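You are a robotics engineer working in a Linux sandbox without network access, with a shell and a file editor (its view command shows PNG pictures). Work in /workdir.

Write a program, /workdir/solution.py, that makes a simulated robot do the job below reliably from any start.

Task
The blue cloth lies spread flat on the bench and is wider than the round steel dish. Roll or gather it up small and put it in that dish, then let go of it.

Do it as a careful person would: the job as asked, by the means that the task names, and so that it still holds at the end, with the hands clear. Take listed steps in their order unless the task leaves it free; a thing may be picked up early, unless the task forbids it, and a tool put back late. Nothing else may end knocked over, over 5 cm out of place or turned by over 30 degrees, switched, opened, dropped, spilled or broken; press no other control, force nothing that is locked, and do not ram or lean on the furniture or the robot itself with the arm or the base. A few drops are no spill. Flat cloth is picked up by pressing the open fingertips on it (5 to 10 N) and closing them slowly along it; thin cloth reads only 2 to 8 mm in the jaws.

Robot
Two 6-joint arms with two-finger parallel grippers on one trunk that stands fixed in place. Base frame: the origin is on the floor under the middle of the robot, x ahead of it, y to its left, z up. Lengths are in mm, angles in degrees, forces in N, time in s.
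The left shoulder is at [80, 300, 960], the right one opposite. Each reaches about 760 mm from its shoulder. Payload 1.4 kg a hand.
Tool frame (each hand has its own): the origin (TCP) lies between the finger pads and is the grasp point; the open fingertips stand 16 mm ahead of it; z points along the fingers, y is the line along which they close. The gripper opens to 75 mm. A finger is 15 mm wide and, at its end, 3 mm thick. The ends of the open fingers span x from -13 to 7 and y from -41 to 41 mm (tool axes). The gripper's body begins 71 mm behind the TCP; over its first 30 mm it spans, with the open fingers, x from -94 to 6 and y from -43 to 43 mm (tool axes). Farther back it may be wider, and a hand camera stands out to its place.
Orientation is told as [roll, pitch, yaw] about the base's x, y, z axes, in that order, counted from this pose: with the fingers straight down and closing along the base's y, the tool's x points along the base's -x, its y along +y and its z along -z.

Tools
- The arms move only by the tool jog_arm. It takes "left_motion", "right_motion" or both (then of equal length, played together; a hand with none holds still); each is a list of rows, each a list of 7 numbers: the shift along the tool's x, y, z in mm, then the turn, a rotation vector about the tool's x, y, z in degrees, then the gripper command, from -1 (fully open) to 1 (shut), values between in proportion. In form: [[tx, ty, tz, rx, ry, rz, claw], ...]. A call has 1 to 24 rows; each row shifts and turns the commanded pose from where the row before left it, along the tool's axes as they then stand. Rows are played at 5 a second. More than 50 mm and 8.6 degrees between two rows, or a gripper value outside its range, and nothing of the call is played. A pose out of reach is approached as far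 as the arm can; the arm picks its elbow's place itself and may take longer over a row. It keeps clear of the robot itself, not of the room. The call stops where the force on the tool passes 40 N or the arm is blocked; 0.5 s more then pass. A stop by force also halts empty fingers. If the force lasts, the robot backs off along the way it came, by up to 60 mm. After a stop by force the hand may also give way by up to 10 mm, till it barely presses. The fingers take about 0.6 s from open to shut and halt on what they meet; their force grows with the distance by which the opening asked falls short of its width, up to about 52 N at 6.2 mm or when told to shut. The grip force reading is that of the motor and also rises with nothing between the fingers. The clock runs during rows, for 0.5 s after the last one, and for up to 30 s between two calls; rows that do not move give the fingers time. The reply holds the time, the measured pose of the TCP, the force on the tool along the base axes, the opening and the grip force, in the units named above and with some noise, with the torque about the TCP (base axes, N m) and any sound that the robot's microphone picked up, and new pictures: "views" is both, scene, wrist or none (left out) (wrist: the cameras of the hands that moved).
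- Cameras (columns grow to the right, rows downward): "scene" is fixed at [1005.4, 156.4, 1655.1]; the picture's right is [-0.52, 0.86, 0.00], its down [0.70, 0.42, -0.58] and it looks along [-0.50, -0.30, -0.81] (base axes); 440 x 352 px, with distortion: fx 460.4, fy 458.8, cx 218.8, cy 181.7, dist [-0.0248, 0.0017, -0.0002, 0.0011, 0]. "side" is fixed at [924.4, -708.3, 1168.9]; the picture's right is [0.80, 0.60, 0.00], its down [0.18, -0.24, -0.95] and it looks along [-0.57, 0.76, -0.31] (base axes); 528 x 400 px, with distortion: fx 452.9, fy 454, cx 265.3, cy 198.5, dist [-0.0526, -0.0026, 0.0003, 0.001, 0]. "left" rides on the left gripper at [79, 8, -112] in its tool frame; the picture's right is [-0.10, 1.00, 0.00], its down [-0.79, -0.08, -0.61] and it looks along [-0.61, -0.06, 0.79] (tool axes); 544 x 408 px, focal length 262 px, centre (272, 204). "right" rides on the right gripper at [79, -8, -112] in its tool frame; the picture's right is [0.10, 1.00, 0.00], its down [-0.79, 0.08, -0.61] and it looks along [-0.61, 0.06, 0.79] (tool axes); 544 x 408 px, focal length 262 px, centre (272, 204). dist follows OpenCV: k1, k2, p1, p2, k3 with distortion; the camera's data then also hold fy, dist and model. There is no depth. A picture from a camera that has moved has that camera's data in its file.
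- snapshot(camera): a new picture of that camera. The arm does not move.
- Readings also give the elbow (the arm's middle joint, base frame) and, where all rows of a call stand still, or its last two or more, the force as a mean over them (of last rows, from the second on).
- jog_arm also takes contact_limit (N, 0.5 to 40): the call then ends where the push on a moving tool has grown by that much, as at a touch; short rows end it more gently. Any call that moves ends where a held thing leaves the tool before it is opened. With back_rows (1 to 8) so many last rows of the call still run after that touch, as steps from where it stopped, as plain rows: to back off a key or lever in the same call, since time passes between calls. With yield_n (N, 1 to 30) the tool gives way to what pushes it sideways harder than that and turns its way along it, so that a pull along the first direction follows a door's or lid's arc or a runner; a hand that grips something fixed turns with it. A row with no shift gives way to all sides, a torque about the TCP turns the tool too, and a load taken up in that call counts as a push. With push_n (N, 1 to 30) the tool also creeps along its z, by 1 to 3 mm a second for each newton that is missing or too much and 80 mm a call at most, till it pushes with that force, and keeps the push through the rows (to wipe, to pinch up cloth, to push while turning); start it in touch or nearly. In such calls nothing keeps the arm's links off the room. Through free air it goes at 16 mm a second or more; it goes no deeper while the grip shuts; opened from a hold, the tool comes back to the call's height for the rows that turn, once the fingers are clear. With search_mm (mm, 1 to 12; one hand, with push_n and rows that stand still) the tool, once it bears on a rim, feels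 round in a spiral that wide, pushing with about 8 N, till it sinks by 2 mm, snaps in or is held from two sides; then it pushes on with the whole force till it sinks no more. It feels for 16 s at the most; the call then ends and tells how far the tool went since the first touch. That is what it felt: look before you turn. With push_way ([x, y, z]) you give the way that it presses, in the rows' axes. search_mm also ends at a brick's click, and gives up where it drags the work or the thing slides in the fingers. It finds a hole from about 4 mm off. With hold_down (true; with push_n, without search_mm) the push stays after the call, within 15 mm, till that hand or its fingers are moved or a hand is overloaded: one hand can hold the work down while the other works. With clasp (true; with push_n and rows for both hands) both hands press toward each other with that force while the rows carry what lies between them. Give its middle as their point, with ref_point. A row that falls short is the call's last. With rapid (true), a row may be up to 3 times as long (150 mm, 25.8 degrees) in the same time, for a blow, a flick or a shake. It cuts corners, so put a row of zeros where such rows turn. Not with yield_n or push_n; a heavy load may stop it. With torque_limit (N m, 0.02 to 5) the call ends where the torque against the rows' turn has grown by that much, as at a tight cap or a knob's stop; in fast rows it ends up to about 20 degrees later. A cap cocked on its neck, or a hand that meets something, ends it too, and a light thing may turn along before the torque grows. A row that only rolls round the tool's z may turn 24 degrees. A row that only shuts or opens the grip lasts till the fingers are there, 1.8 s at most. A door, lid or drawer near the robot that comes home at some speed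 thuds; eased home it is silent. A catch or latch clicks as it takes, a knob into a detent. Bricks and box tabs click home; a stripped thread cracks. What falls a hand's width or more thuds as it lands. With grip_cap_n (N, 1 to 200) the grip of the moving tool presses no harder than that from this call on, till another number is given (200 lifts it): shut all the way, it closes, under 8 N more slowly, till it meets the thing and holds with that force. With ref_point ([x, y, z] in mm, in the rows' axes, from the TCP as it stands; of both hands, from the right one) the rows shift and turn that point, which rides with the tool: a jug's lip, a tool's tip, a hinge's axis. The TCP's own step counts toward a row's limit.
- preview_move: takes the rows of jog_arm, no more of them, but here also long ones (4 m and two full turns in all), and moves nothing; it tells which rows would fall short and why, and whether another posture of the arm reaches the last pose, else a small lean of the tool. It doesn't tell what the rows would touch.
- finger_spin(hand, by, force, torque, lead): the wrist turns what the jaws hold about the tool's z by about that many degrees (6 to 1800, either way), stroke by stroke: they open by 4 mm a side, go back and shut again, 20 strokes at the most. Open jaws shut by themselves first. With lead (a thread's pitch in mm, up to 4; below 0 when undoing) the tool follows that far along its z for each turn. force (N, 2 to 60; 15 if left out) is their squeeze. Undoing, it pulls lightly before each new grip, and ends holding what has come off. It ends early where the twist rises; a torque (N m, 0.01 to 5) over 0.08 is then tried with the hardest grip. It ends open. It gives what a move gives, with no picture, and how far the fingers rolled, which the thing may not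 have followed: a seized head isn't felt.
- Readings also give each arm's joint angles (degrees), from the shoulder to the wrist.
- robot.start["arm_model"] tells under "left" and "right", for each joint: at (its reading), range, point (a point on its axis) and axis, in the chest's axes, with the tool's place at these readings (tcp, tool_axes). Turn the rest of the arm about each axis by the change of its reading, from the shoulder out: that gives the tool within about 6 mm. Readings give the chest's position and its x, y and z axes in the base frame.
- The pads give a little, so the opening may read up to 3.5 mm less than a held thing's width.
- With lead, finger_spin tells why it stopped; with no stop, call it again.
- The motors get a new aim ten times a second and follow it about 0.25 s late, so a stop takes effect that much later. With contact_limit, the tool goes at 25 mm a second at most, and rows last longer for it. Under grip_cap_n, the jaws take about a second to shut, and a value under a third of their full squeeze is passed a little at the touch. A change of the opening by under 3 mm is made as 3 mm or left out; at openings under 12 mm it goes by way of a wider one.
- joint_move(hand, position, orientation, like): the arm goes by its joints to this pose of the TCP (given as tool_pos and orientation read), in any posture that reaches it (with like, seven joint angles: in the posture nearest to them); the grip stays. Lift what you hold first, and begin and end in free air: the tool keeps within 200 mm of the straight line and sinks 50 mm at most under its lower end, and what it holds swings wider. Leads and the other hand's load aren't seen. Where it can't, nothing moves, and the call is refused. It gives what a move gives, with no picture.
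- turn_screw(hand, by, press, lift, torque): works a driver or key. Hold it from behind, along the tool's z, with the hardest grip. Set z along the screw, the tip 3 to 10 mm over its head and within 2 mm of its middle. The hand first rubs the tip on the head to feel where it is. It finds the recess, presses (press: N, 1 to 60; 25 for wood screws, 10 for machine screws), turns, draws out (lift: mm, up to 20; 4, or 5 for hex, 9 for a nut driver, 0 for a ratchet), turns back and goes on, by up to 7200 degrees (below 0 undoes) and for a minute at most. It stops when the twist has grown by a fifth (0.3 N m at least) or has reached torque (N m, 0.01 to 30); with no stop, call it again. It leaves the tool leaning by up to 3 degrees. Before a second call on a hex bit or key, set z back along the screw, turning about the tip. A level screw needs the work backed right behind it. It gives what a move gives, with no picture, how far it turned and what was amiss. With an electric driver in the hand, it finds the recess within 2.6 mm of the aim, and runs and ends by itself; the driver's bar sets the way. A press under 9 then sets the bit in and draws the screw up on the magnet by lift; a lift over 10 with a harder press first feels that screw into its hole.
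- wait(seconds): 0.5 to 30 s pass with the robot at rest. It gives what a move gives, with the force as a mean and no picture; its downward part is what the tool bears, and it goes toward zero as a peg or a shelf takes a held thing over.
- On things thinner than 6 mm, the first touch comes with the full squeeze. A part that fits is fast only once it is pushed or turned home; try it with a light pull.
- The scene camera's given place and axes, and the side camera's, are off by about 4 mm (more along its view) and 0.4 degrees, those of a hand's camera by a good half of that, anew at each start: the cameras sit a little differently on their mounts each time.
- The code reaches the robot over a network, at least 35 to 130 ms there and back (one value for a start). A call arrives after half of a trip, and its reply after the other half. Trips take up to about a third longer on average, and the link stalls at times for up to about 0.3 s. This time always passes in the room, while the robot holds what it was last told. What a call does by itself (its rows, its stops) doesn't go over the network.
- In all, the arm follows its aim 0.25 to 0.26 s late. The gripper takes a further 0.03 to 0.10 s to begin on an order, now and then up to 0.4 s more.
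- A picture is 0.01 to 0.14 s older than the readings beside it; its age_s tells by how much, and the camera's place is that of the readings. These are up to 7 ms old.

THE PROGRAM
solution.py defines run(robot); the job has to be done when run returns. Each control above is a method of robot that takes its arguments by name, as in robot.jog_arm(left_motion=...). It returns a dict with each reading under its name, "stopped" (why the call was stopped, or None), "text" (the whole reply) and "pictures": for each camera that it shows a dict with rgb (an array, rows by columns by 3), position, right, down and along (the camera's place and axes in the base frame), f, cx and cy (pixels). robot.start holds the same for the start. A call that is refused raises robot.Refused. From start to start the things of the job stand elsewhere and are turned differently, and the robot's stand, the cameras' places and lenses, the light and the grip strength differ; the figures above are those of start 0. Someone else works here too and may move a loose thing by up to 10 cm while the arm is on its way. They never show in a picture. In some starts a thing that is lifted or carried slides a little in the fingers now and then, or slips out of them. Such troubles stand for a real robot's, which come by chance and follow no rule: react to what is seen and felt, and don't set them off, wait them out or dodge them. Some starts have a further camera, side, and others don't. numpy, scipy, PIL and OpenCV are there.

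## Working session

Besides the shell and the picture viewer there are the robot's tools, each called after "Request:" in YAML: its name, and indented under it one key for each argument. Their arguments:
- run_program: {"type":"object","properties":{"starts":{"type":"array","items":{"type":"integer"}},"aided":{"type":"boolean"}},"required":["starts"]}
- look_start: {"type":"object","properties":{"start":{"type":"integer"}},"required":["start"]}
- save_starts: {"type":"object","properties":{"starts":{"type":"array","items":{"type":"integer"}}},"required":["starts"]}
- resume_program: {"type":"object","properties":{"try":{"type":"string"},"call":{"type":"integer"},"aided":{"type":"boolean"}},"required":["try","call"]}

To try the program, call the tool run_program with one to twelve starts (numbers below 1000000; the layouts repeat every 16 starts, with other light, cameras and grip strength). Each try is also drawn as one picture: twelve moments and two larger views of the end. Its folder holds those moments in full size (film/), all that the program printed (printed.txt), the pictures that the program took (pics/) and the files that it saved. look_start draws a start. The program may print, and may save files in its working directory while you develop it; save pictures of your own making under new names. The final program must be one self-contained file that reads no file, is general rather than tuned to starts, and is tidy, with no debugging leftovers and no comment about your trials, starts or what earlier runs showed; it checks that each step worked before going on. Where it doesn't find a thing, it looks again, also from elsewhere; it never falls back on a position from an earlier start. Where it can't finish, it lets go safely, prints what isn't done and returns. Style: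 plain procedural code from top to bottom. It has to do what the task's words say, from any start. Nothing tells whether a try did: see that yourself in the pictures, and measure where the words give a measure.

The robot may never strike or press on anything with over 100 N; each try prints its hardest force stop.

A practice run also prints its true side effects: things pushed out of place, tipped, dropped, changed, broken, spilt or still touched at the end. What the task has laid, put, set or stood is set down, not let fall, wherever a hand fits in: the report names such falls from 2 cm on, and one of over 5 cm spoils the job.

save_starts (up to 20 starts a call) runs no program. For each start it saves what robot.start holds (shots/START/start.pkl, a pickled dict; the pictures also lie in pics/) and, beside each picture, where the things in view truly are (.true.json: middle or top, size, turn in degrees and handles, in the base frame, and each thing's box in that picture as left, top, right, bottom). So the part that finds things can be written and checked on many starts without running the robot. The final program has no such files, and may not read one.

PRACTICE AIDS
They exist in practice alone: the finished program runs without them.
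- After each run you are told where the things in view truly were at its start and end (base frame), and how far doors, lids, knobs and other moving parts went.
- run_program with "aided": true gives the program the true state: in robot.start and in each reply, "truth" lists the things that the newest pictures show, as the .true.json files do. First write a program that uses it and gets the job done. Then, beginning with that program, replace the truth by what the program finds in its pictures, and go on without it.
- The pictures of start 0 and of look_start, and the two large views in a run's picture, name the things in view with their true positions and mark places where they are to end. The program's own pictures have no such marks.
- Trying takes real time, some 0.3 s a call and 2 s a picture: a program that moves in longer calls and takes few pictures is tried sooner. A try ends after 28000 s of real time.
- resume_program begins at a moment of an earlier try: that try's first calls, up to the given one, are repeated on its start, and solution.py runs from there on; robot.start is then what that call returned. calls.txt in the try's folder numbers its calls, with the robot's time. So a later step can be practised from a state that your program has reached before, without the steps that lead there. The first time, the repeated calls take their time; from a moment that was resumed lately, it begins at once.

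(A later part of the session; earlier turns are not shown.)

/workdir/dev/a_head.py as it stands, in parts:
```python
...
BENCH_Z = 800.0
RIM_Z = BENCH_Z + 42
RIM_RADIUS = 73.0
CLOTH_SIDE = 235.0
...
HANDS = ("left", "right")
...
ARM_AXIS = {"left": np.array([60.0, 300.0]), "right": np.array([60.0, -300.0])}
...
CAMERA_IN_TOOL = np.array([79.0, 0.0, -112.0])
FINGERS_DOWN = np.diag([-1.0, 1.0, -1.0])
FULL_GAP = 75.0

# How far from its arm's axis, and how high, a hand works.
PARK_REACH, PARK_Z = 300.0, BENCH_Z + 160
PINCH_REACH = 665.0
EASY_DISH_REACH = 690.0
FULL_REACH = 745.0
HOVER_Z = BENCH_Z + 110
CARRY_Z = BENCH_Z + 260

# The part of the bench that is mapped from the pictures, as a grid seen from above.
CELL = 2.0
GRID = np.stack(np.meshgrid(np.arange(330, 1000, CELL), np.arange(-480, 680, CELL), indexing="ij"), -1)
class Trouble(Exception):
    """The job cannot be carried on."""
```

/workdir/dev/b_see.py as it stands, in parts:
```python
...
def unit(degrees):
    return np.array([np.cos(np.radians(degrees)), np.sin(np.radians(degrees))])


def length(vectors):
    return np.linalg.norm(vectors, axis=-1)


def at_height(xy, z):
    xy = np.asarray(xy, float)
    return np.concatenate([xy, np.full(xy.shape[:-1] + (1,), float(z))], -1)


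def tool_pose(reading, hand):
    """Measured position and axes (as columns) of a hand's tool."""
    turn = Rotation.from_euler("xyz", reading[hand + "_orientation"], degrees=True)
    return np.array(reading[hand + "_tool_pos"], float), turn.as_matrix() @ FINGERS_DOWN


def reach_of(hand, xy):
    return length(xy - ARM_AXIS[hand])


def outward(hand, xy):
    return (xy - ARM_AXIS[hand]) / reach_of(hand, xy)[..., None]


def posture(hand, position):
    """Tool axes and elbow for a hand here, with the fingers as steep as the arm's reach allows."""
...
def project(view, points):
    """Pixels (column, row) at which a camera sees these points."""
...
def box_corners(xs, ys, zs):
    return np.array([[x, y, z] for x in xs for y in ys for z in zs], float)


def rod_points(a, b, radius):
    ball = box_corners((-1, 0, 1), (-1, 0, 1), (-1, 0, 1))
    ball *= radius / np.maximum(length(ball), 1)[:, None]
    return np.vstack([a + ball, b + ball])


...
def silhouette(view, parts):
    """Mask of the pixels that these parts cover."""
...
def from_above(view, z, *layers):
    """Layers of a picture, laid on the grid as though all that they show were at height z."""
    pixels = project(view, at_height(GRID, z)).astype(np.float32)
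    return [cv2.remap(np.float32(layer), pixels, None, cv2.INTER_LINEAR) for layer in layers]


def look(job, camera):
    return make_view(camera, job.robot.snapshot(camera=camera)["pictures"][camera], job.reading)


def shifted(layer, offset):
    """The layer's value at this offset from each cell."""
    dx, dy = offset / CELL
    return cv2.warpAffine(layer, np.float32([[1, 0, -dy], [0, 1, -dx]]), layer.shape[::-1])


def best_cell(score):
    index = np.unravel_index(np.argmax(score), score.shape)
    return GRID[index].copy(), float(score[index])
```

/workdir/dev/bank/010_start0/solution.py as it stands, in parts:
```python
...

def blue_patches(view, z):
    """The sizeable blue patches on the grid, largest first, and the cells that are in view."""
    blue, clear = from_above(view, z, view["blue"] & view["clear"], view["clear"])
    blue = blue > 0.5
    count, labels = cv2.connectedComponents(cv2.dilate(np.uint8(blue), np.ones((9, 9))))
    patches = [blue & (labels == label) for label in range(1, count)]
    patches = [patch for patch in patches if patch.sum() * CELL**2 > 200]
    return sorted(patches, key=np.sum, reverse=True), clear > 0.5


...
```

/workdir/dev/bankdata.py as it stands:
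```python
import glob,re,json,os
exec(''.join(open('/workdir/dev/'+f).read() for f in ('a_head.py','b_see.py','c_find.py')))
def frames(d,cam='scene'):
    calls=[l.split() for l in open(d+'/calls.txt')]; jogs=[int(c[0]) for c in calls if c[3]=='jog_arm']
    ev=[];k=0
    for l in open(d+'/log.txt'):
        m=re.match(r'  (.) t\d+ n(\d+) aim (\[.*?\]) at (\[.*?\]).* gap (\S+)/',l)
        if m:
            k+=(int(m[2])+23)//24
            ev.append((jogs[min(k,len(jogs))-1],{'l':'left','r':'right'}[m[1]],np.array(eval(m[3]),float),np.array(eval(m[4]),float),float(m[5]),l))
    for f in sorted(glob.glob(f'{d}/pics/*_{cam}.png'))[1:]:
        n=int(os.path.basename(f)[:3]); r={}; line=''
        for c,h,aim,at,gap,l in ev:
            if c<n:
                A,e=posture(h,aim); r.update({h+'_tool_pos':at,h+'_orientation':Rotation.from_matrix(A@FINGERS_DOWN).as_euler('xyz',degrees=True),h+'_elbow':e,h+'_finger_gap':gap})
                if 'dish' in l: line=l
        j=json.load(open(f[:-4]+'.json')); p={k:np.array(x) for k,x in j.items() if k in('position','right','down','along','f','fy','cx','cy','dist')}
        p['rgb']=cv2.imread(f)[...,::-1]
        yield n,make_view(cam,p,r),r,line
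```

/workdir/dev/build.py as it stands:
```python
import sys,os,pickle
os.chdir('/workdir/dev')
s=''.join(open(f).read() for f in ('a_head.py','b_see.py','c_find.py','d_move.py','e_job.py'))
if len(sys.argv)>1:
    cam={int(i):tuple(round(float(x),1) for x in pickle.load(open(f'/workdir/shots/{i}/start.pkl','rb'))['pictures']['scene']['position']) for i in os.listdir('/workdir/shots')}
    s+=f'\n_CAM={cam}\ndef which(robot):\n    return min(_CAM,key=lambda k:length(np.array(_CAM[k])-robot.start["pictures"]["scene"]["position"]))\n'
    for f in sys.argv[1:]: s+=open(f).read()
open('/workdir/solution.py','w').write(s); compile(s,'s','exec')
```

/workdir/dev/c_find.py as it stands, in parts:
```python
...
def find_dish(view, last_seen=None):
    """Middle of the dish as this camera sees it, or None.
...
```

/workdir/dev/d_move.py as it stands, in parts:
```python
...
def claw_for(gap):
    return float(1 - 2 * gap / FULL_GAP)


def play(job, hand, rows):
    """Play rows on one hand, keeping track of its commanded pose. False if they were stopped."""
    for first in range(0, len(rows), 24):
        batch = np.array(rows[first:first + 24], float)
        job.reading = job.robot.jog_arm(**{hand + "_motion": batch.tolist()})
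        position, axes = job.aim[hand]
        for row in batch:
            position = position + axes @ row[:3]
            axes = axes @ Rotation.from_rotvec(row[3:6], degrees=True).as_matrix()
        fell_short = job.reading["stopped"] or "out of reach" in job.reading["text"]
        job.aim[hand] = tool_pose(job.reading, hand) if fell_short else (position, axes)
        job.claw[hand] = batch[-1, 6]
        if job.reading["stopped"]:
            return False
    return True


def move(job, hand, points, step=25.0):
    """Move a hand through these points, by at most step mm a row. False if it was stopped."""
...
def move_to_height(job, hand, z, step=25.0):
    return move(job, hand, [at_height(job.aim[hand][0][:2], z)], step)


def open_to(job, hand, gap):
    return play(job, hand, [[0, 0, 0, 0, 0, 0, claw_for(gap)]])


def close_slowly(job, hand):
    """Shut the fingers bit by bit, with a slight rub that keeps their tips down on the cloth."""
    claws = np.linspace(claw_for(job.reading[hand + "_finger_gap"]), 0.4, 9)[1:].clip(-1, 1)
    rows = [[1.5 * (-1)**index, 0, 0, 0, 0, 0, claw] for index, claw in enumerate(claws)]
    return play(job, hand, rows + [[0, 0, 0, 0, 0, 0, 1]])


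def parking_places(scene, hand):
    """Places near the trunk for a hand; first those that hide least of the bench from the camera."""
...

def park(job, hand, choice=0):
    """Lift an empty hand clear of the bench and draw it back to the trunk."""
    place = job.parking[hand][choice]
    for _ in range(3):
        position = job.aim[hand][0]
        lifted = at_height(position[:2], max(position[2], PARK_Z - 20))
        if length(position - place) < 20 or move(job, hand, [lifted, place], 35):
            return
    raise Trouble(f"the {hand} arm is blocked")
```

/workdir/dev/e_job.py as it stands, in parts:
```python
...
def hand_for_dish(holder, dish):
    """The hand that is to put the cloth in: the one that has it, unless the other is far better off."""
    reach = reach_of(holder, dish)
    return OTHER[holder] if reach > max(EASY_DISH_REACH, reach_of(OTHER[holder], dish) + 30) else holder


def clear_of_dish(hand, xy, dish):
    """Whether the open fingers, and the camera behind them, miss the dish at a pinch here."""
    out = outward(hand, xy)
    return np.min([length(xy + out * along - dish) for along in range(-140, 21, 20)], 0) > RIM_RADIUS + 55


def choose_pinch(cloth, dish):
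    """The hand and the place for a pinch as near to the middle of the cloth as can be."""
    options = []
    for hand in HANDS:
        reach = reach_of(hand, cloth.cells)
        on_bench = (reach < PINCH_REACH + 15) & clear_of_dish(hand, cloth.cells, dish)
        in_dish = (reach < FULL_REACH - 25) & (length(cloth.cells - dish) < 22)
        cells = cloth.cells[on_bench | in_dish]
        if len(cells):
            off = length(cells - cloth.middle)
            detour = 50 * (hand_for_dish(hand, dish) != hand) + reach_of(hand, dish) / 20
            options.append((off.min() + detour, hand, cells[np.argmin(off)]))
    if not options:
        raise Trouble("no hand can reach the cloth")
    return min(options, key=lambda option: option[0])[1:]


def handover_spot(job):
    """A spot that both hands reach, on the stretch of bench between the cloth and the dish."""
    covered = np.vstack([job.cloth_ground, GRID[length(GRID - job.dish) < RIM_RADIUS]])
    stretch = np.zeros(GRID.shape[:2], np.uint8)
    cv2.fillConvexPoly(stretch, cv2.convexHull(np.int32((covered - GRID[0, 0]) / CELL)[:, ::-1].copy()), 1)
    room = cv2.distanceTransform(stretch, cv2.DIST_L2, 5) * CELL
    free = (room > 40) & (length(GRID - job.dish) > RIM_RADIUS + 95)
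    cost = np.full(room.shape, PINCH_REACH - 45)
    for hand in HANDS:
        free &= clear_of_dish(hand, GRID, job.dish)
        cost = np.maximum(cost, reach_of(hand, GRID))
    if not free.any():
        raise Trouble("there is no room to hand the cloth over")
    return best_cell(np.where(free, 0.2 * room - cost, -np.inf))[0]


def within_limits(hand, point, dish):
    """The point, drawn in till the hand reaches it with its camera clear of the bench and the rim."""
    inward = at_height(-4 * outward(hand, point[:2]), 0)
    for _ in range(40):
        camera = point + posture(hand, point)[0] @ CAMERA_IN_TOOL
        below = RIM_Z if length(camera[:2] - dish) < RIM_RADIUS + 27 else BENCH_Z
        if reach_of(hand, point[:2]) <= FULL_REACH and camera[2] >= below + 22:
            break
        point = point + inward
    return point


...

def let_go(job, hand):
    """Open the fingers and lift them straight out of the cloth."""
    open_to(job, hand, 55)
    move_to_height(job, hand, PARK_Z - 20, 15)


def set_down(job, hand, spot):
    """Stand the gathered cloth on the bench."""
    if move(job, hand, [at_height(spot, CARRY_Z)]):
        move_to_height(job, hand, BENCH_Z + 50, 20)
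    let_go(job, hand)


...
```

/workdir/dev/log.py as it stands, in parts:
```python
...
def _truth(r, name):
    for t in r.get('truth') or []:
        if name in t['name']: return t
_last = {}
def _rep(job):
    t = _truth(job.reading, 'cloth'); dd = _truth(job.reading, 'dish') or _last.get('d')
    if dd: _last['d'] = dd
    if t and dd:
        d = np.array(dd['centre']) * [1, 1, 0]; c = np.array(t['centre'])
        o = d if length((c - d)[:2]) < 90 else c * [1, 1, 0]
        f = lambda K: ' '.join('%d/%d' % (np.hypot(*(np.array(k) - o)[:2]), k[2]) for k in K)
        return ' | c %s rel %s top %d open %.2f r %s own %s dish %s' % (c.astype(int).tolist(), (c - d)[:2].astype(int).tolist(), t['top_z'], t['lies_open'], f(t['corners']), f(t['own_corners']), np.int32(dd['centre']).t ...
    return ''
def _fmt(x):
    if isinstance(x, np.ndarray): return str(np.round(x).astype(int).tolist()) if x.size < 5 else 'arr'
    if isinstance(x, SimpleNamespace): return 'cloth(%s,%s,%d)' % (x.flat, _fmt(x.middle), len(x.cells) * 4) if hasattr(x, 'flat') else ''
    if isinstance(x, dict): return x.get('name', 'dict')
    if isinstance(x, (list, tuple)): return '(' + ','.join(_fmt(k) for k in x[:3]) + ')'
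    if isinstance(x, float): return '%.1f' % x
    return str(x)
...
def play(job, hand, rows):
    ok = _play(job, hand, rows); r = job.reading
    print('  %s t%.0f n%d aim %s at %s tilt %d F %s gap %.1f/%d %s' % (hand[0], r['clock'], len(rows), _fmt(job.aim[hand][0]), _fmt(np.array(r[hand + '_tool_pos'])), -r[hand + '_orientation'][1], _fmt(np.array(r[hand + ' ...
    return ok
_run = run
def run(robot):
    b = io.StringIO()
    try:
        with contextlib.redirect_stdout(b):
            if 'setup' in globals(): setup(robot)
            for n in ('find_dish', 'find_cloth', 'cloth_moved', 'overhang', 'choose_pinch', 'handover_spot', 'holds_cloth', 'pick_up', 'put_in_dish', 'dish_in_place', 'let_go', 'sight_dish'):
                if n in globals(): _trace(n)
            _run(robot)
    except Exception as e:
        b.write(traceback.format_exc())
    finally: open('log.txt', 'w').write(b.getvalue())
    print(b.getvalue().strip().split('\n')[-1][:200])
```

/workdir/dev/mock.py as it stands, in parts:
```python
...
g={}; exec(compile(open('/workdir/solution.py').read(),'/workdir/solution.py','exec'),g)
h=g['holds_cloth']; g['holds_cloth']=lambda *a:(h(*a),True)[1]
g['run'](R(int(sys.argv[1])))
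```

```bash
cd /workdir/dev; cat > t13.py <<'EOF'
from bankdata import *
ims=[]
for d,N in (('011_start211',56),('010_start208',39),('010_start224',28),('010_start236',47),('011_start0',31),('010_start229',29)):
    P=None
    for n,v,r,l in frames('bank/'+d):
        T=np.array(eval(re.search(r'dish (\[.*?\])',l)[1])[:2])
        if P is None: P=find_dish(v)-T
        if n==N:
            im=np.ascontiguousarray(v['rgb']); m=np.uint8(v['clear']); im[(m-cv2.erode(m,np.ones((3,3))))>0]=[255,0,0]
            for q in project(v,at_height(T+P+73*unit(np.arange(0,360,15)).T,842)): cv2.circle(im,(int(q[0]),int(q[1])),1,(255,255,0),-1)
            ims.append(cv2.resize(im,(400,320))); print(l[:70])
cv2.imwrite('/workdir/m.png',np.vstack([np.hstack(ims[i:i+3]) for i in (0,3)])[...,::-1])
EOF
python3 t13.py
```

```text
  r t111 n12 aim [360, -300, 960] at [364, -300, 960] tilt 20 F [5, 0,
  r t74 n77 aim [648, -259, 840] at [663, -257, 865] tilt 35 F [10, 1,
  r t49 n12 aim [600, -1, 1060] at [600, 0, 1046] tilt 55 F [-4, -2, -
  r t81 n15 aim [342, -403, 960] at [344, -401, 959] tilt 20 F [6, -2,
  r t67 n7 aim [659, -204, 855] at [662, -204, 867] tilt 36 F [-3, -1,
  r t56 n12 aim [600, 69, 1060] at [601, 68, 1044] tilt 63 F [-5, -4, 
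```

View /workdir/m.png

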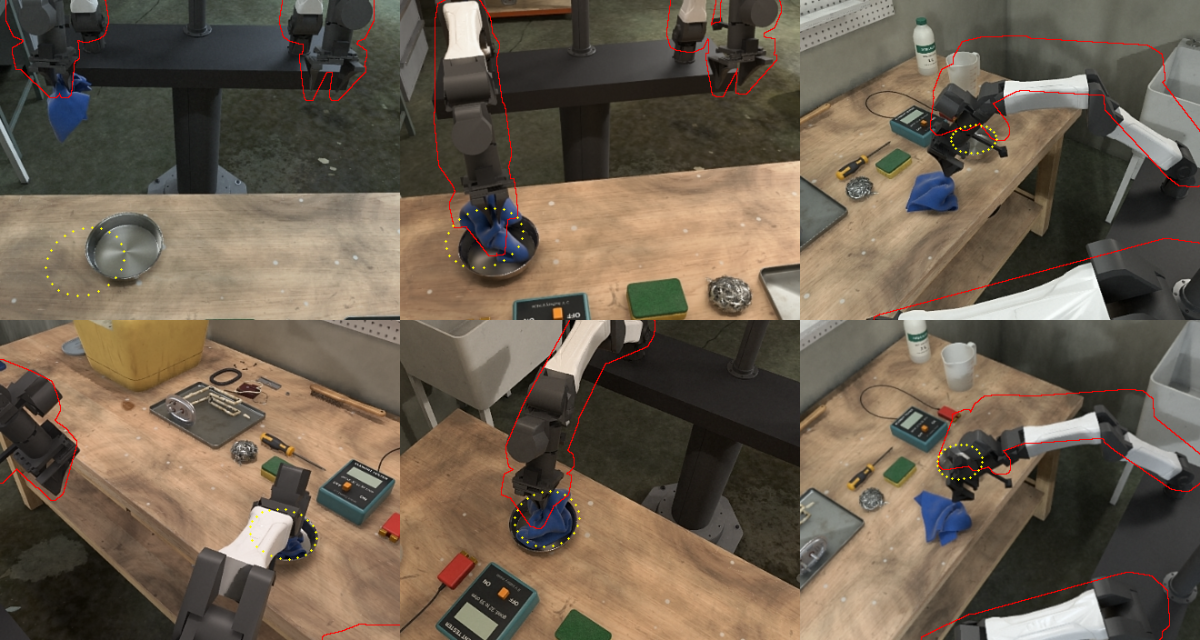

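```bash
cd /workdir/dev; grep -B1 -A1 OOR bank/011_start14/log.txt | cut -c1-110; grep -rh -o ".\{120\}out of reach.\{120\}" /workdir/runs/00[23]*/printed.txt | head -2; grep -rh "out of reach" /workdir/runs/00*/printed.txt | head -3 | cut -c1-400
cat >> a_head.py <<'EOF'


class Slipped(Exception):
    """The cloth has left the fingers."""
EOF
python3 - <<'EOF'
s=open('a_head.py').read()
s=s.replace('''PARK_REACH, PARK_Z = 300.0, BENCH_Z + 160
PINCH_REACH = 665.0
EASY_DISH_REACH = 690.0
FULL_REACH = 745.0
HOVER_Z = BENCH_Z + 110
CARRY_Z = BENCH_Z + 260
''','''PARK_REACH = 300.0
PINCH_REACH = 680.0
EASY_DISH_REACH = 690.0
FULL_REACH = 745.0
HOVER_Z = BENCH_Z + 105
PARK_Z = BENCH_Z + 160
CLEAR_Z = BENCH_Z + 200
CARRY_Z = BENCH_Z + 260

# The spiral into the dish: turns made, radius, height over the bench.
SPIRAL = [(0, 0, 100), (0.25, 50, 100), (1.5, 50, 83), (2.25, 40, 74), (2.75, 27, 62), (3.25, 24, 58), (3.5, 0, 58)]
ROUNDS = 14
''')
s=s.replace('FULL_GAP = 75.0\n','FULL_GAP = 75.0\nTIPS_AHEAD = 10.0\n')
open('a_head.py','w').write(s)
EOF
cat > c_find.py <<'EOF'


# ---------------------------------------------------------------- finding the dish

def find_dish(view):
    """The middle of the dish, or None: a round edge, grey inside and warmer outside."""
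    warmth, light, green, clear = from_above(view, RIM_Z, view["warmth"], view["light"],
                                             view["green"] & ~view["blue"], view["clear"] & ~view["blue"])
    clear = cv2.erode(np.float32(clear > 0.99), np.ones((7, 7)))
    warm_x, warm_y = np.gradient(cv2.GaussianBlur(warmth, (0, 0), 1.3))
    light_x, light_y = np.gradient(cv2.GaussianBlur(light, (0, 0), 1.0))
    angles = np.arange(0, 360, 7.5)
    votes, seen = np.zeros_like(clear), np.zeros_like(clear)
    for angle in angles:
        c, s = np.float32(unit(angle))
        warmer = warm_x * c + warm_y * s - 1.5 * np.abs(warm_x * s - warm_y * c)
        edge = np.abs(light_x * c + light_y * s) - 2 * np.abs(light_x * s - light_y * c)
        vote = 0.7 * np.clip(warmer / 0.007, 0, 1) + 0.3 * np.clip(edge / 0.04, 0, 1)
        votes += shifted(vote * clear, RIM_RADIUS * unit(angle))
        seen += shifted(clear, RIM_RADIUS * unit(angle))
    scores = cv2.GaussianBlur(votes / np.maximum(seen, 0.55 * len(angles)), (0, 0), 0.8)
    scores -= cv2.blur(green, (55, 55))
    place, score = best_cell(scores * (least_reach(GRID) < FULL_REACH + RIM_RADIUS))
    return place if score > 0.52 else None


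def edges_from_above(view):
    """Brightness edges at rim height, and the cells, free of cloth and robot, where they count."""
    light, clear = from_above(view, RIM_Z, view["light"], view["clear"] & ~view["blue"])
    clear = cv2.erode(np.float32(clear > 0.99), np.ones((5, 5)))
    edges = np.dstack(np.gradient(cv2.GaussianBlur(light, (0, 0), 1.0)))
    return edges * (clear / (length(edges) + 0.04))[..., None], clear


def dish_pattern(view, dish):
    """The edges and the outline of the dish's wall, by which it is known when partly covered."""
    ring = (RIM_RADIUS + 3) * unit(np.arange(0, 360, 10)).T
    outline = np.vstack([at_height(dish + ring, RIM_Z), at_height(dish + 0.85 * ring, BENCH_Z)])
    wall, = from_above(view, RIM_Z, silhouette(view, [outline]))
    edges, clear = edges_from_above(view)
    wall *= clear * (length(GRID - dish) > 0.6 * RIM_RADIUS)
    half = 70
    window = np.s_[:2 * half + 1, :2 * half + 1]
    return [shifted(layer, dish - GRID[half, half])[window] for layer in (edges * wall[..., None], wall)]


def follow_dish(job):
    """Take a new picture and bring the dish's place up to date. False if the dish is lost."""
    job.view = look(job, job.camera)
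    edges, clear = edges_from_above(job.view)
    known_edges, wall = job.dish_pattern
    whole = np.sum(known_edges**2)
    in_view = slide(clear, length(known_edges)**2)
    agreement = slide(edges[..., 0], known_edges[..., 0]) + slide(edges[..., 1], known_edges[..., 1])
    scores = 2 * agreement / (in_view + slide(length(edges)**2, wall) + 0.2 * whole)
    distance = length(GRID - job.dish)
    place, score = best_cell(scores * (distance < 130))
    unmoved = scores[distance < 2].max()
    if score > max(0.5, unmoved + 0.1):
        job.dish = place
        return True
    return unmoved > 0.3 or in_view[distance < 2].max() < 0.3 * whole


def dish_moved(job):
    before = job.dish
    return not follow_dish(job) or length(job.dish - before) > 12


# ---------------------------------------------------------------- finding the cloth

def blue_patches(view, z):
    """The blue patches on the grid at height z, largest first, and the cells that are in view."""
    blue, clear = from_above(view, z, view["blue"] & view["clear"], view["clear"])
    blue = blue > 0.5
    count, labels = cv2.connectedComponents(cv2.dilate(np.uint8(blue), np.ones((9, 9))))
    patches = [blue & (labels == label) for label in range(1, count)]
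    patches = [patch for patch in patches if patch.sum() * CELL**2 > 200]
    return sorted(patches, key=np.sum, reverse=True), clear > 0.5


def cloth_patch(view, z, least_share):
    """The largest blue patch within reach, if it is this share of the cloth's size, else None."""
    for patch in blue_patches(view, z)[0]:
        if patch.sum() * CELL**2 > least_share * CLOTH_SIDE**2 and least_reach(GRID[patch]).min() < FULL_REACH:
            return patch
    return None


def find_spread_cloth(view):
    """The cells of the cloth-sized square that agrees best with what is in view, or None."""
    patch = cloth_patch(view, BENCH_Z + 3, 0.3)
    if patch is None:
        return None
    clear, = from_above(view, BENCH_Z + 3, view["clear"])
    evidence = np.float32(np.where(patch, 1, -1) * clear)
    offsets = GRID[:171, :171] - GRID[85, 85]
    fits = []
    for angle in range(0, 90, 5):
        square = np.maximum(np.abs(offsets @ unit(angle)), np.abs(offsets @ unit(angle + 90))) < CLOTH_SIDE / 2
        middle, score = best_cell(cv2.GaussianBlur(slide(evidence, square), (0, 0), 4))
        fits.append((score, middle + offsets[square]))
    return max(fits, key=lambda fit: fit[0])[1]


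def find_crumpled_cloth(view, dish):
    """The cells that the cloth covers, in the dish or on the bench, or None."""
    patch = cloth_patch(view, RIM_Z + 6, 0.1)
    if patch is None or length(GRID[patch].mean(0) - dish) > RIM_RADIUS:
        patch = cloth_patch(view, BENCH_Z + 25, 0.1)
    return None if patch is None else GRID[patch]


def cloth_moved(before, now):
    changed = (before["blue"] != now["blue"]) & before["clear"] & now["clear"]
    changed, = from_above(now, BENCH_Z, cv2.morphologyEx(np.uint8(changed), cv2.MORPH_OPEN, np.ones((3, 3))))
    return changed.sum() * CELL**2 > 0.045 * CLOTH_SIDE**2


def measure_spill(view, dish):
    """How far and which way the cloth sticks out over the rim, and the radius that it needs.

    A heap that narrows upward from the rim does not count, though it hides the bench behind.
    """
    patches = [GRID[patch] - dish for patch in blue_patches(view, RIM_Z + 6)[0]]
    patches = [cells for cells in patches if length(cells).min() < RIM_RADIUS + 30]
    if not patches:
        return SimpleNamespace(over=0.0, way=unit(0), radius=0.0)
    cells = np.vstack(patches)
    camera = np.asarray(view["position"])
    heights = np.arange(0, 50, 4)
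    sight_lines = cells + heights[:, None, None] * (camera[:2] - dish - cells) / (camera[2] - RIM_Z)
    extents = length(sight_lines) + 0.75 * heights[:, None]
    cells, extents = sight_lines[extents.argmin(0), np.arange(len(cells))], extents.min(0)
    far = np.argsort(extents)[-12]
    return SimpleNamespace(over=extents[far] - RIM_RADIUS, way=cells[far] / length(cells[far]),
                           radius=cv2.minEnclosingCircle(np.float32(cells))[1])
EOF
python3 - <<'EOF'
s=open('c_find.py').read()
s=s.replace('''    """The blue patches on the grid at height z, largest first, and the cells that are in view."""
    blue, clear = from_above(view, z, view["blue"] & view["clear"], view["clear"])
    blue = blue > 0.5
''','''    """The blue patches on the grid at height z, largest first."""
    blue = from_above(view, z, view["blue"] & view["clear"])[0] > 0.5
''').replace("reverse=True), clear > 0.5","reverse=True)").replace("blue_patches(view, z)[0]","blue_patches(view, z)").replace("blue_patches(view, RIM_Z + 6)[0]","blue_patches(view, RIM_Z + 6)")
open('c_find.py','w').write(s)
s=open('b_see.py').read()
s=s.replace('''def outward(''','''def least_reach(xy):
    return np.minimum(reach_of("left", xy), reach_of("right", xy))


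def outward(''')
s=s.replace('''def best_cell(''','''def slide(layer, pattern):
    """For each cell, the sum of the layer under the pattern centred there."""
    return cv2.filter2D(layer, -1, np.float32(pattern), borderType=cv2.BORDER_CONSTANT)


def best_cell(''')
open('b_see.py','w').write(s)
s=open('d_move.py').read()
s=s.replace('''        fell_short = job.reading["stopped"] or "out of reach" in job.reading["text"]
''','''        fell_short = job.reading["stopped"] or (batch[:, :6].any() and "out of reach" in job.reading["text"])
''')
s=s[:s.index('def park(')]+'''def travel(job, hand, point):
    """Take an empty hand to a point in free air, clear over the things on the bench."""
    for _ in range(3):
        if length(tool_pose(job.reading, hand)[0] - point) < 25:
            return
        way = [at_height(end[:2], max(end[2], PARK_Z - 20)) for end in (job.aim[hand][0], point)]
        move(job, hand, way + [point], 35)
        if length(tool_pose(job.reading, hand)[0] - job.aim[hand][0]) >= 25:
            job.aim[hand] = tool_pose(job.reading, hand)
    raise Trouble(f"the {hand} arm does not get where it is sent")


def park_hands(job, choice=0):
    for hand in HANDS:
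        travel(job, hand, job.parking[hand][choice])
'''
open('d_move.py','w').write(s)
s=open('e_job.py').read()
s=s[:s.index('def choose_pinch')]+'''def choose_pinch(cells, dish):
    """The hand and the place for a pinch as near to the middle of the cloth as can be."""
    options = []
    for hand in HANDS:
        reach = reach_of(hand, cells)
        on_bench = (reach < PINCH_REACH) & clear_of_dish(hand, cells, dish)
        in_dish = (reach < FULL_REACH) & (length(cells - dish) < 20)
        places = cells[on_bench | in_dish]
        if len(places):
            off_middle = length(places - cells.mean(0))
            detour = 50 * (hand_for_dish(hand, dish) != hand) + reach_of(hand, dish) / 20
            options.append((off_middle.min() + detour, hand, places[np.argmin(off_middle)]))
    if not options:
        raise Trouble("no hand can reach it")
    return min(options, key=lambda option: option[0])[1:]


'''+s[s.index('def handover_spot'):s.index('def within_limits')]+'''def tips_at(job, hand, xy, z):
    """The tool position at height z that has the fingertips over xy.

    It is drawn in till the arm reaches it with the hand's camera clear of the bench and the rim.
    """
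    out = outward(hand, xy)
    for short in np.arange(TIPS_AHEAD, 160, 4):
        point = at_height(xy - short * out, max(z, BENCH_Z + 45))
        camera = point + posture(hand, point)[0] @ CAMERA_IN_TOOL
        below = RIM_Z if length(camera[:2] - job.dish) < RIM_RADIUS + 27 else BENCH_Z
        if reach_of(hand, point[:2]) <= FULL_REACH and camera[2] >= below + 25:
            break
    return at_height(point[:2], z)


def spiral(job, hand):
    """The way down into the dish that draws the cloth's folds in over the rim and winds them up."""
    turns, radii, heights = np.transpose(SPIRAL)
    out = outward(hand, job.dish)
    first_angle = np.degrees(np.arctan2(out[1], out[0])) - 90
    points = []
    for turn in np.arange(0, turns[-1] + 0.01, 1 / 16):
        xy = job.dish + np.interp(turn, turns, radii) * unit(first_angle + 360 * turn)
        points.append(tips_at(job, hand, xy, BENCH_Z + np.interp(turn, turns, heights)))
    return points


# ---------------------------------------------------------------- the steps of the job

def search(job, name, find):
    """Look for a thing from one place after another; returns the finding and the camera."""
    for choice in (0, 1):
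        park_hands(job, choice)
        for camera in job.fixed_cameras:
            found = find(look(job, camera))
            if found is not None:
                return found, camera
    for hand in HANDS:
        travel(job, hand, at_height(ARM_AXIS[hand] * [1, 0.5] + [360, 0], CARRY_Z))
        found = find(look(job, hand))
        if found is not None:
            middle = found.reshape(-1, 2).mean(0)
            travel(job, hand, tips_at(job, hand, middle - 100 * outward(hand, middle), PARK_Z))
            found = find(look(job, hand))
        park_hands(job)
        if found is not None:
            return found, hand
    raise Trouble(f"the {name} cannot be found")


def survey(job):
    """With the hands out of the way, locate the dish; returns the cells that the cloth covers."""
    park_hands(job)
    if job.dish is None or not follow_dish(job):
        job.dish, camera = search(job, "dish", find_dish)
        job.camera = camera if camera in job.fixed_cameras else "scene"
        job.view = look(job, job.camera)
        job.dish_pattern = dish_pattern(job.view, job.dish)
    if job.cloth_state == "spread":
        job.cloth_ground = search(job, "cloth", find_spread_cloth)[0]
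        return job.cloth_ground
    return search(job, "cloth", lambda view: find_crumpled_cloth(view, job.dish))[0]


def cloth_on_fingers(job, hand):
    """Whether the hand's camera sees cloth hang from the fingertips."""
    view = look(job, hand)
    position, axes = tool_pose(job.reading, hand)
    half = job.reading[hand + "_finger_gap"] / 2
    tips = position + box_corners((0,), (-half, half), (TIPS_AHEAD,)) @ axes.T
    under_tips = silhouette(view, [np.vstack([rod_points(tip, tip - [0, 0, 25], 10) for tip in tips])])
    return np.sum(view["blue"] & under_tips) > 0.2 * np.sum(under_tips)


def cloth_in_jaws(job, hand):
    return job.claw[hand] == 1 and job.reading[hand + "_finger_gap"] > 0.8


def carry(job, hand, points, step=25.0):
    """Move the hand that holds the cloth through these points."""
    for _ in range(3):
        arrived = move(job, hand, points, step)
        if not (cloth_in_jaws(job, hand) or cloth_on_fingers(job, hand)):
            raise Slipped
        if arrived:
            return
        points = points[-1:]
    raise Trouble(f"the {hand} arm is blocked")


def let_go(job, hand):
    """Free the cloth without pushing it aside, lift the fingers out and see that it stays behind."""
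    low = job.aim[hand][0]
    open_to(job, hand, np.clip(4.5 * job.reading[hand + "_finger_gap"], 26, FULL_GAP))
    move_to_height(job, hand, low[2] + 60, 12)
    job.claw[hand] = claw_for(FULL_GAP)
    for _ in range(3):
        move_to_height(job, hand, CLEAR_Z, 15)
        if not cloth_on_fingers(job, hand):
            job.cloth_state = "set down"
            return
        axes = job.aim[hand][1]
        move(job, hand, [low + [0, 0, 15], low + [0, 0, 15] - 70 * axes[:, 2]], 12)
    raise Trouble("it clings to the fingers")


def set_down(job, hand):
    """Stand the hanging cloth where it is."""
    move_to_height(job, hand, BENCH_Z + 50, 20)
    let_go(job, hand)


def pick_up(job, hand, place):
    """Pinch the cloth at this place and lift it till it hangs in folds. False if it does not."""
    if job.cloth_state == "set down":
        gap, press_z, skid = 65, BENCH_Z + 32, 0
    else:
        gap, press_z, skid = FULL_GAP, BENCH_Z + (5 if length(place - job.dish) < RIM_RADIUS else -22), 5
    press = tips_at(job, hand, place - skid * outward(hand, place), press_z)
    job.claw[hand] = claw_for(gap)
    before = job.view
    travel(job, hand, at_height(press[:2], BENCH_Z + 65 if job.cloth_state == "spread" else HOVER_Z))
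    if dish_moved(job) or cloth_moved(before, job.view):
        return False
    job.cloth_state = "crumpled"
    for _ in range(2):
        move(job, hand, [press], 12)
        if close_slowly(job, hand):
            break
    job.claw[hand] = 1.0
    carry(job, hand, [at_height(press[:2], BENCH_Z + 50), at_height(press[:2], CARRY_Z)])
    if cloth_on_fingers(job, hand):
        return True
    set_down(job, hand)
    return False


def lower_over(job, hand, xy):
    """Lower the cloth till its hem rests at xy. If the dish has been moved, back off instead."""
    for z in (CARRY_Z, HOVER_Z):
        carry(job, hand, [tips_at(job, hand, xy, z)])
        if dish_moved(job):
            carry(job, hand, [tips_at(job, hand, spot, CARRY_Z) for spot in (xy, handover_spot(job))])
            follow_dish(job)
            return False
    return True


def wind_in(job, hand):
    """Wind the cloth into the dish, draw it away from where it sticks out, and let go."""
    carry(job, hand, spiral(job, hand), 22)
    shift = np.zeros(2)
    for _ in range(3):
        follow_dish(job)
        spill = measure_spill(job.view, job.dish)
        if spill.over < 7:
            break
        shift -= spill.way * (spill.over + 3)
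        shift *= 35 / max(35, length(shift))
        carry(job, hand, [tips_at(job, hand, job.dish + shift - 15 * spill.way, BENCH_Z + 78),
                          tips_at(job, hand, job.dish + shift, BENCH_Z + 57)], 10)
    carry(job, hand, [tips_at(job, hand, job.dish + shift, BENCH_Z + 38)], 10)
    let_go(job, hand)


def deliver(job, hand):
    """Put the hanging cloth in the dish, or else where the other hand can take it on."""
    for _ in range(3):
        if hand_for_dish(hand, job.dish) == hand and lower_over(job, hand, job.dish):
            wind_in(job, hand)
            return
    for _ in range(2):
        if lower_over(job, hand, handover_spot(job)):
            break
    set_down(job, hand)


def tuck_in(job, spill):
    """Rest the fingertips on the cloth just inside the rim and stroke it toward the middle."""
    hand = min(HANDS, key=lambda hand: reach_of(hand, job.dish))
    first = job.dish + 48 * spill.way
    last = first - min(spill.over + 22, 70) * spill.way
    job.claw[hand] = claw_for(16)
    travel(job, hand, at_height(tips_at(job, hand, first, BENCH_Z)[:2], HOVER_Z))
    if dish_moved(job):
        return
    for z in np.arange(BENCH_Z + 44, BENCH_Z + 10, -10):
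        move(job, hand, [tips_at(job, hand, first, z)], 10)
        if tool_pose(job.reading, hand)[0][2] > z + 18:
            break
    move(job, hand, [tips_at(job, hand, last, max(z, BENCH_Z + 30))], 10)
    move_to_height(job, hand, HOVER_Z, 12)
    withdraw(job, hand)


def gather_into_dish(job):
    tucks = 0
    for done in range(ROUNDS + 1):
        cells = survey(job)
        in_dish = job.cloth_state == "set down" and length(cells.mean(0) - job.dish) < RIM_RADIUS
        spill = measure_spill(job.view, job.dish)
        if in_dish and spill.over < 6 + done:
            return
        if done == ROUNDS:
            raise Trouble("it sticks out over the rim" if in_dish else "it could not be brought there")
        if in_dish and spill.radius < RIM_RADIUS + 17 and tucks < 3:
            tucks += 1
            tuck_in(job, spill)
            continue
        tucks = 0
        hand, place = choose_pinch(cells, job.dish)
        try:
            if pick_up(job, hand, place):
                deliver(job, hand)
        except Slipped:
            print("The fingers do not have the cloth; looking for it again.")


def give_up(job):
    """Set down whatever is held and take the hands away, as far as the arms still move."""
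    try:
        for hand in HANDS:
            if cloth_in_jaws(job, hand):
                set_down(job, hand)
        if not any(cloth_on_fingers(job, hand) for hand in HANDS):
            park_hands(job)
    except (Trouble, job.robot.Refused) as trouble:
        print(f"The hands are not clear: {trouble}.")


def run(robot):
    start = robot.start
    job = SimpleNamespace(
        robot=robot,
        reading=start,
        aim={hand: tool_pose(start, hand) for hand in HANDS},
        claw={hand: claw_for(FULL_GAP) for hand in HANDS},
        parking={hand: parking_places(start["pictures"]["scene"], hand) for hand in HANDS},
        fixed_cameras=[camera for camera in ("scene", "side") if camera in start["pictures"]],
        camera=None, view=None, dish=None, dish_pattern=None,
        cloth_state="spread", cloth_ground=None)
    try:
        gather_into_dish(job)
    except (Trouble, robot.Refused) as trouble:
        print(f"Not done: the cloth is not gathered in the dish; {trouble}.")
        give_up(job)
    else:
        print("The cloth lies gathered in the dish.")
'''
s=s.replace('''        below = RIM_Z if length(camera[:2] - job.dish) < RIM_RADIUS + 27 else BENCH_Z
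        if reach_of(hand, point[:2]) <= FULL_REACH and camera[2] >= below + 25:''','''        over_dish = job.dish is not None and length(camera[:2] - job.dish) < RIM_RADIUS + 27
        if reach_of(hand, point[:2]) <= FULL_REACH and camera[2] >= (RIM_Z if over_dish else BENCH_Z) + 25:''')
a=s.index('def let_go'); b=s.index('def set_down')
s=s[:a]+'''def withdraw(job, hand):
    """Lift the fingers out of the cloth, opening them fully above it, and see that it stays behind."""
    low, axes = job.aim[hand]
    move_to_height(job, hand, HOVER_Z - 5, 12)
    job.claw[hand] = claw_for(FULL_GAP)
    for _ in range(3):
        move_to_height(job, hand, CLEAR_Z, 15)
        if not cloth_on_fingers(job, hand):
            return
        resting = at_height(low[:2], BENCH_Z + 55)
        move(job, hand, [resting, resting - 70 * axes[:, 2]], 12)
    raise Trouble("it clings to the fingers")


def let_go(job, hand):
    """Open just wide enough for the pinched folds, so that the fingers do not push the cloth aside."""
    open_to(job, hand, np.clip(4.5 * job.reading[hand + "_finger_gap"], 26, FULL_GAP))
    withdraw(job, hand)
    job.cloth_state = "set down"


'''+s[b:]
open('e_job.py','w').write(s)
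s=open('log.py').read()
s=s.replace("""return 'cloth(%s,%s,%d)' % (x.flat, _fmt(x.middle), len(x.cells) * 4) if hasattr(x, 'flat') else ''""","""return 'spill(%d,<%d,r%d)' % (x.over, np.degrees(np.arctan2(x.way[1],x.way[0])), x.radius) if hasattr(x, 'over') else ('dish=' + _fmt(x.dish))""")
s=s.replace("if x.size < 5 else 'arr'","if x.size < 5 else 'cells(%s,%d)'%(_fmt(x.mean(0)),len(x)*4)")
s=s.replace("('find_dish', 'find_cloth', 'cloth_moved', 'overhang', 'choose_pinch', 'handover_spot', 'holds_cloth', 'pick_up', 'put_in_dish', 'dish_in_place', 'let_go', 'sight_dish')","('find_dish','follow_dish','find_spread_cloth','find_crumpled_cloth','cloth_moved','measure_spill','choose_pinch','handover_spot','cloth_on_fingers','pick_up','lower_over','tuck_in','wind_in','set_down')")
s=s.replace("""    return ok
""","""    if 'out of reach' in r['text']: print('@ OOR', [l for l in r['text'].split('\\n') if 'out of reach' in l])
    _last['job']=job
    return ok
_ms=measure_spill
def measure_spill(view,dish):
    s=_ms(view,dish); job=_last.get('job'); t=job and _truth(job.reading,'cloth'); dd=_last.get('d')
    if job and job.cloth_state!='spread':
        tag=('h' if 1 in job.claw.values() else 'F')+'%d r%d'%(s.over+73,s.radius)
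        if t and dd:
            d=np.array(dd['centre']); K=np.array(t['corners']+t['own_corners']); r=length(K[:,:2]-d[:2]); k=np.argmax(r)
            tag+=' R%d/%d t%d c%d d%d'%(r[k],K[k,2]-800,t['top_z']-800,length(np.array(t['centre'][:2])-d[:2]),length(d[:2]-_last['d0']))
            if r[k]>170: tag='heap'
        print('@',tag)
    return s
def _mark(name,tag):
    f=globals()[name]
    def g(job,*a):
        print('@',tag+(' %s%.0f'%(a[0][0],job.reading[a[0]+'_finger_gap']) if name=='deliver' else '')); return f(job,*a)
    globals()[name]=g
_mark('tuck_in','TUCK'); _mark('deliver','GO')
""").replace("if dd: _last['d'] = dd","if dd: _last['d'] = dd; _last.setdefault('d0',np.array(dd['centre'][:2]))")
open('log.py','w').write(s)
s=open('mock.py').read()
s=s.replace("h=g['holds_cloth']; g['holds_cloth']=lambda *a:(h(*a),True)[1]","h=g['cloth_on_fingers']; g['cloth_on_fingers']=lambda job,hand:(h(job,hand),job.claw[hand]==1)[1]")
open('mock.py','w').write(s)
EOF
python3 build.py log.py; time python3 -W ignore mock.py 3;  head -40 /tmp/mk/log.txt | cut -c1-100
```

```text
  l t43 n2 aim [604, -81, 838] at [612, -83, 864] tilt 52 F [-5, 2, 4] gap 6.1/51  | c [616, -74, 833] rel [-1
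  l t45 n1 aim [615, -83, 869] at [615, -83, 869] tilt 53 F [-1, 0, 0] gap 24.1/0 OOR | c [617, -75, 835] rel 
  l t46 n5 aim [615, -83, 940] at [606, -80, 901] tilt 57 F [6, -4, -1] gap 24.1/0  | c [617, -71, 837] rel [-
--
  l t95 n30 aim [601, -25, 850] at [608, -32, 851] tilt 47 F [-10, 6, 3] gap 8.6/51  | c [641, -52, 836] rel [
  l t97 n1 aim [612, -34, 858] at [612, -34, 858] tilt 48 F [-4, 3, -1] gap 23.8/0 OOR | c [644, -53, 838] rel
  l t99 n6 aim [612, -34, 940] at [590, -22, 887] tilt 49 F [-4, 3, -2] gap 23.8/0  | c [630, -41, 848] rel [0
left hand out of reach, approached as far as the arm can: row 13 (row 13: the arm can't take that pose from this posture; short by 21.0 mm and 2.0 degrees)
>  - Can't parse 'dsize'. Expected sequence length 2, got 3
  l t2 n7 aim [360, 300, 960] at [360, 300, 960] tilt 19 F [0, 0, -1] gap 75.0/0 
  r t5 n11 aim [360, -300, 960] at [360, -300, 960] tilt 19 F [0, 0, 0] gap 75.0/0 
* find_dish scene -> [718, -124]
Traceback (most recent call last):
  File "/workdir/solution.py", line 793, in run
    _run(robot)
    ~~~~^^^^^^^
  File "/workdir/solution.py", line 722, in run
    gather_into_dish(job)
    ~~~~~~~~~~~~~~~~^^^^^
  File "/workdir/solution.py", line 678, in gather_into_dish
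    cells = survey(job)
  File "/workdir/solution.py", line 532, in survey
    job.dish_pattern = dish_pattern(job.view, job.dish)
                       ~~~~~~~~~~~~^^^^^^^^^^^^^^^^^^^^
  File "/workdir/solution.py", line 250, in dish_pattern
    return [shifted(layer, dish - GRID[half, half])[window] for layer in (edges * wall[..., None], w
            ~~~~~~~^^^^^^^^^^^^^^^^^^^^^^^^^^^^^^^^
  File "/workdir/solution.py", line 196, in shifted
    return cv2.warpAffine(layer, np.float32([[1, 0, -dy], [0, 1, -dx]]), layer.shape[::-1])
           ~~~~~~~~~~~~~~^^^^^^^^^^^^^^^^^^^^^^^^^^^^^^^^^^^^^^^^^^^^^^^^^^^^^^^^^^^^^^^^^^
cv2.error: OpenCV(4.12.0) :-1: error: (-5:Bad argument) in function 'warpAffine'
> Overload resolution failed:
>  - Can't parse 'dsize'. Expected sequence length 2, got 3
>  - Can't parse 'dsize'. Expected sequence length 2, got 3

real	0m0.677s
user	0m0.771s
sys	0m0.125s
```

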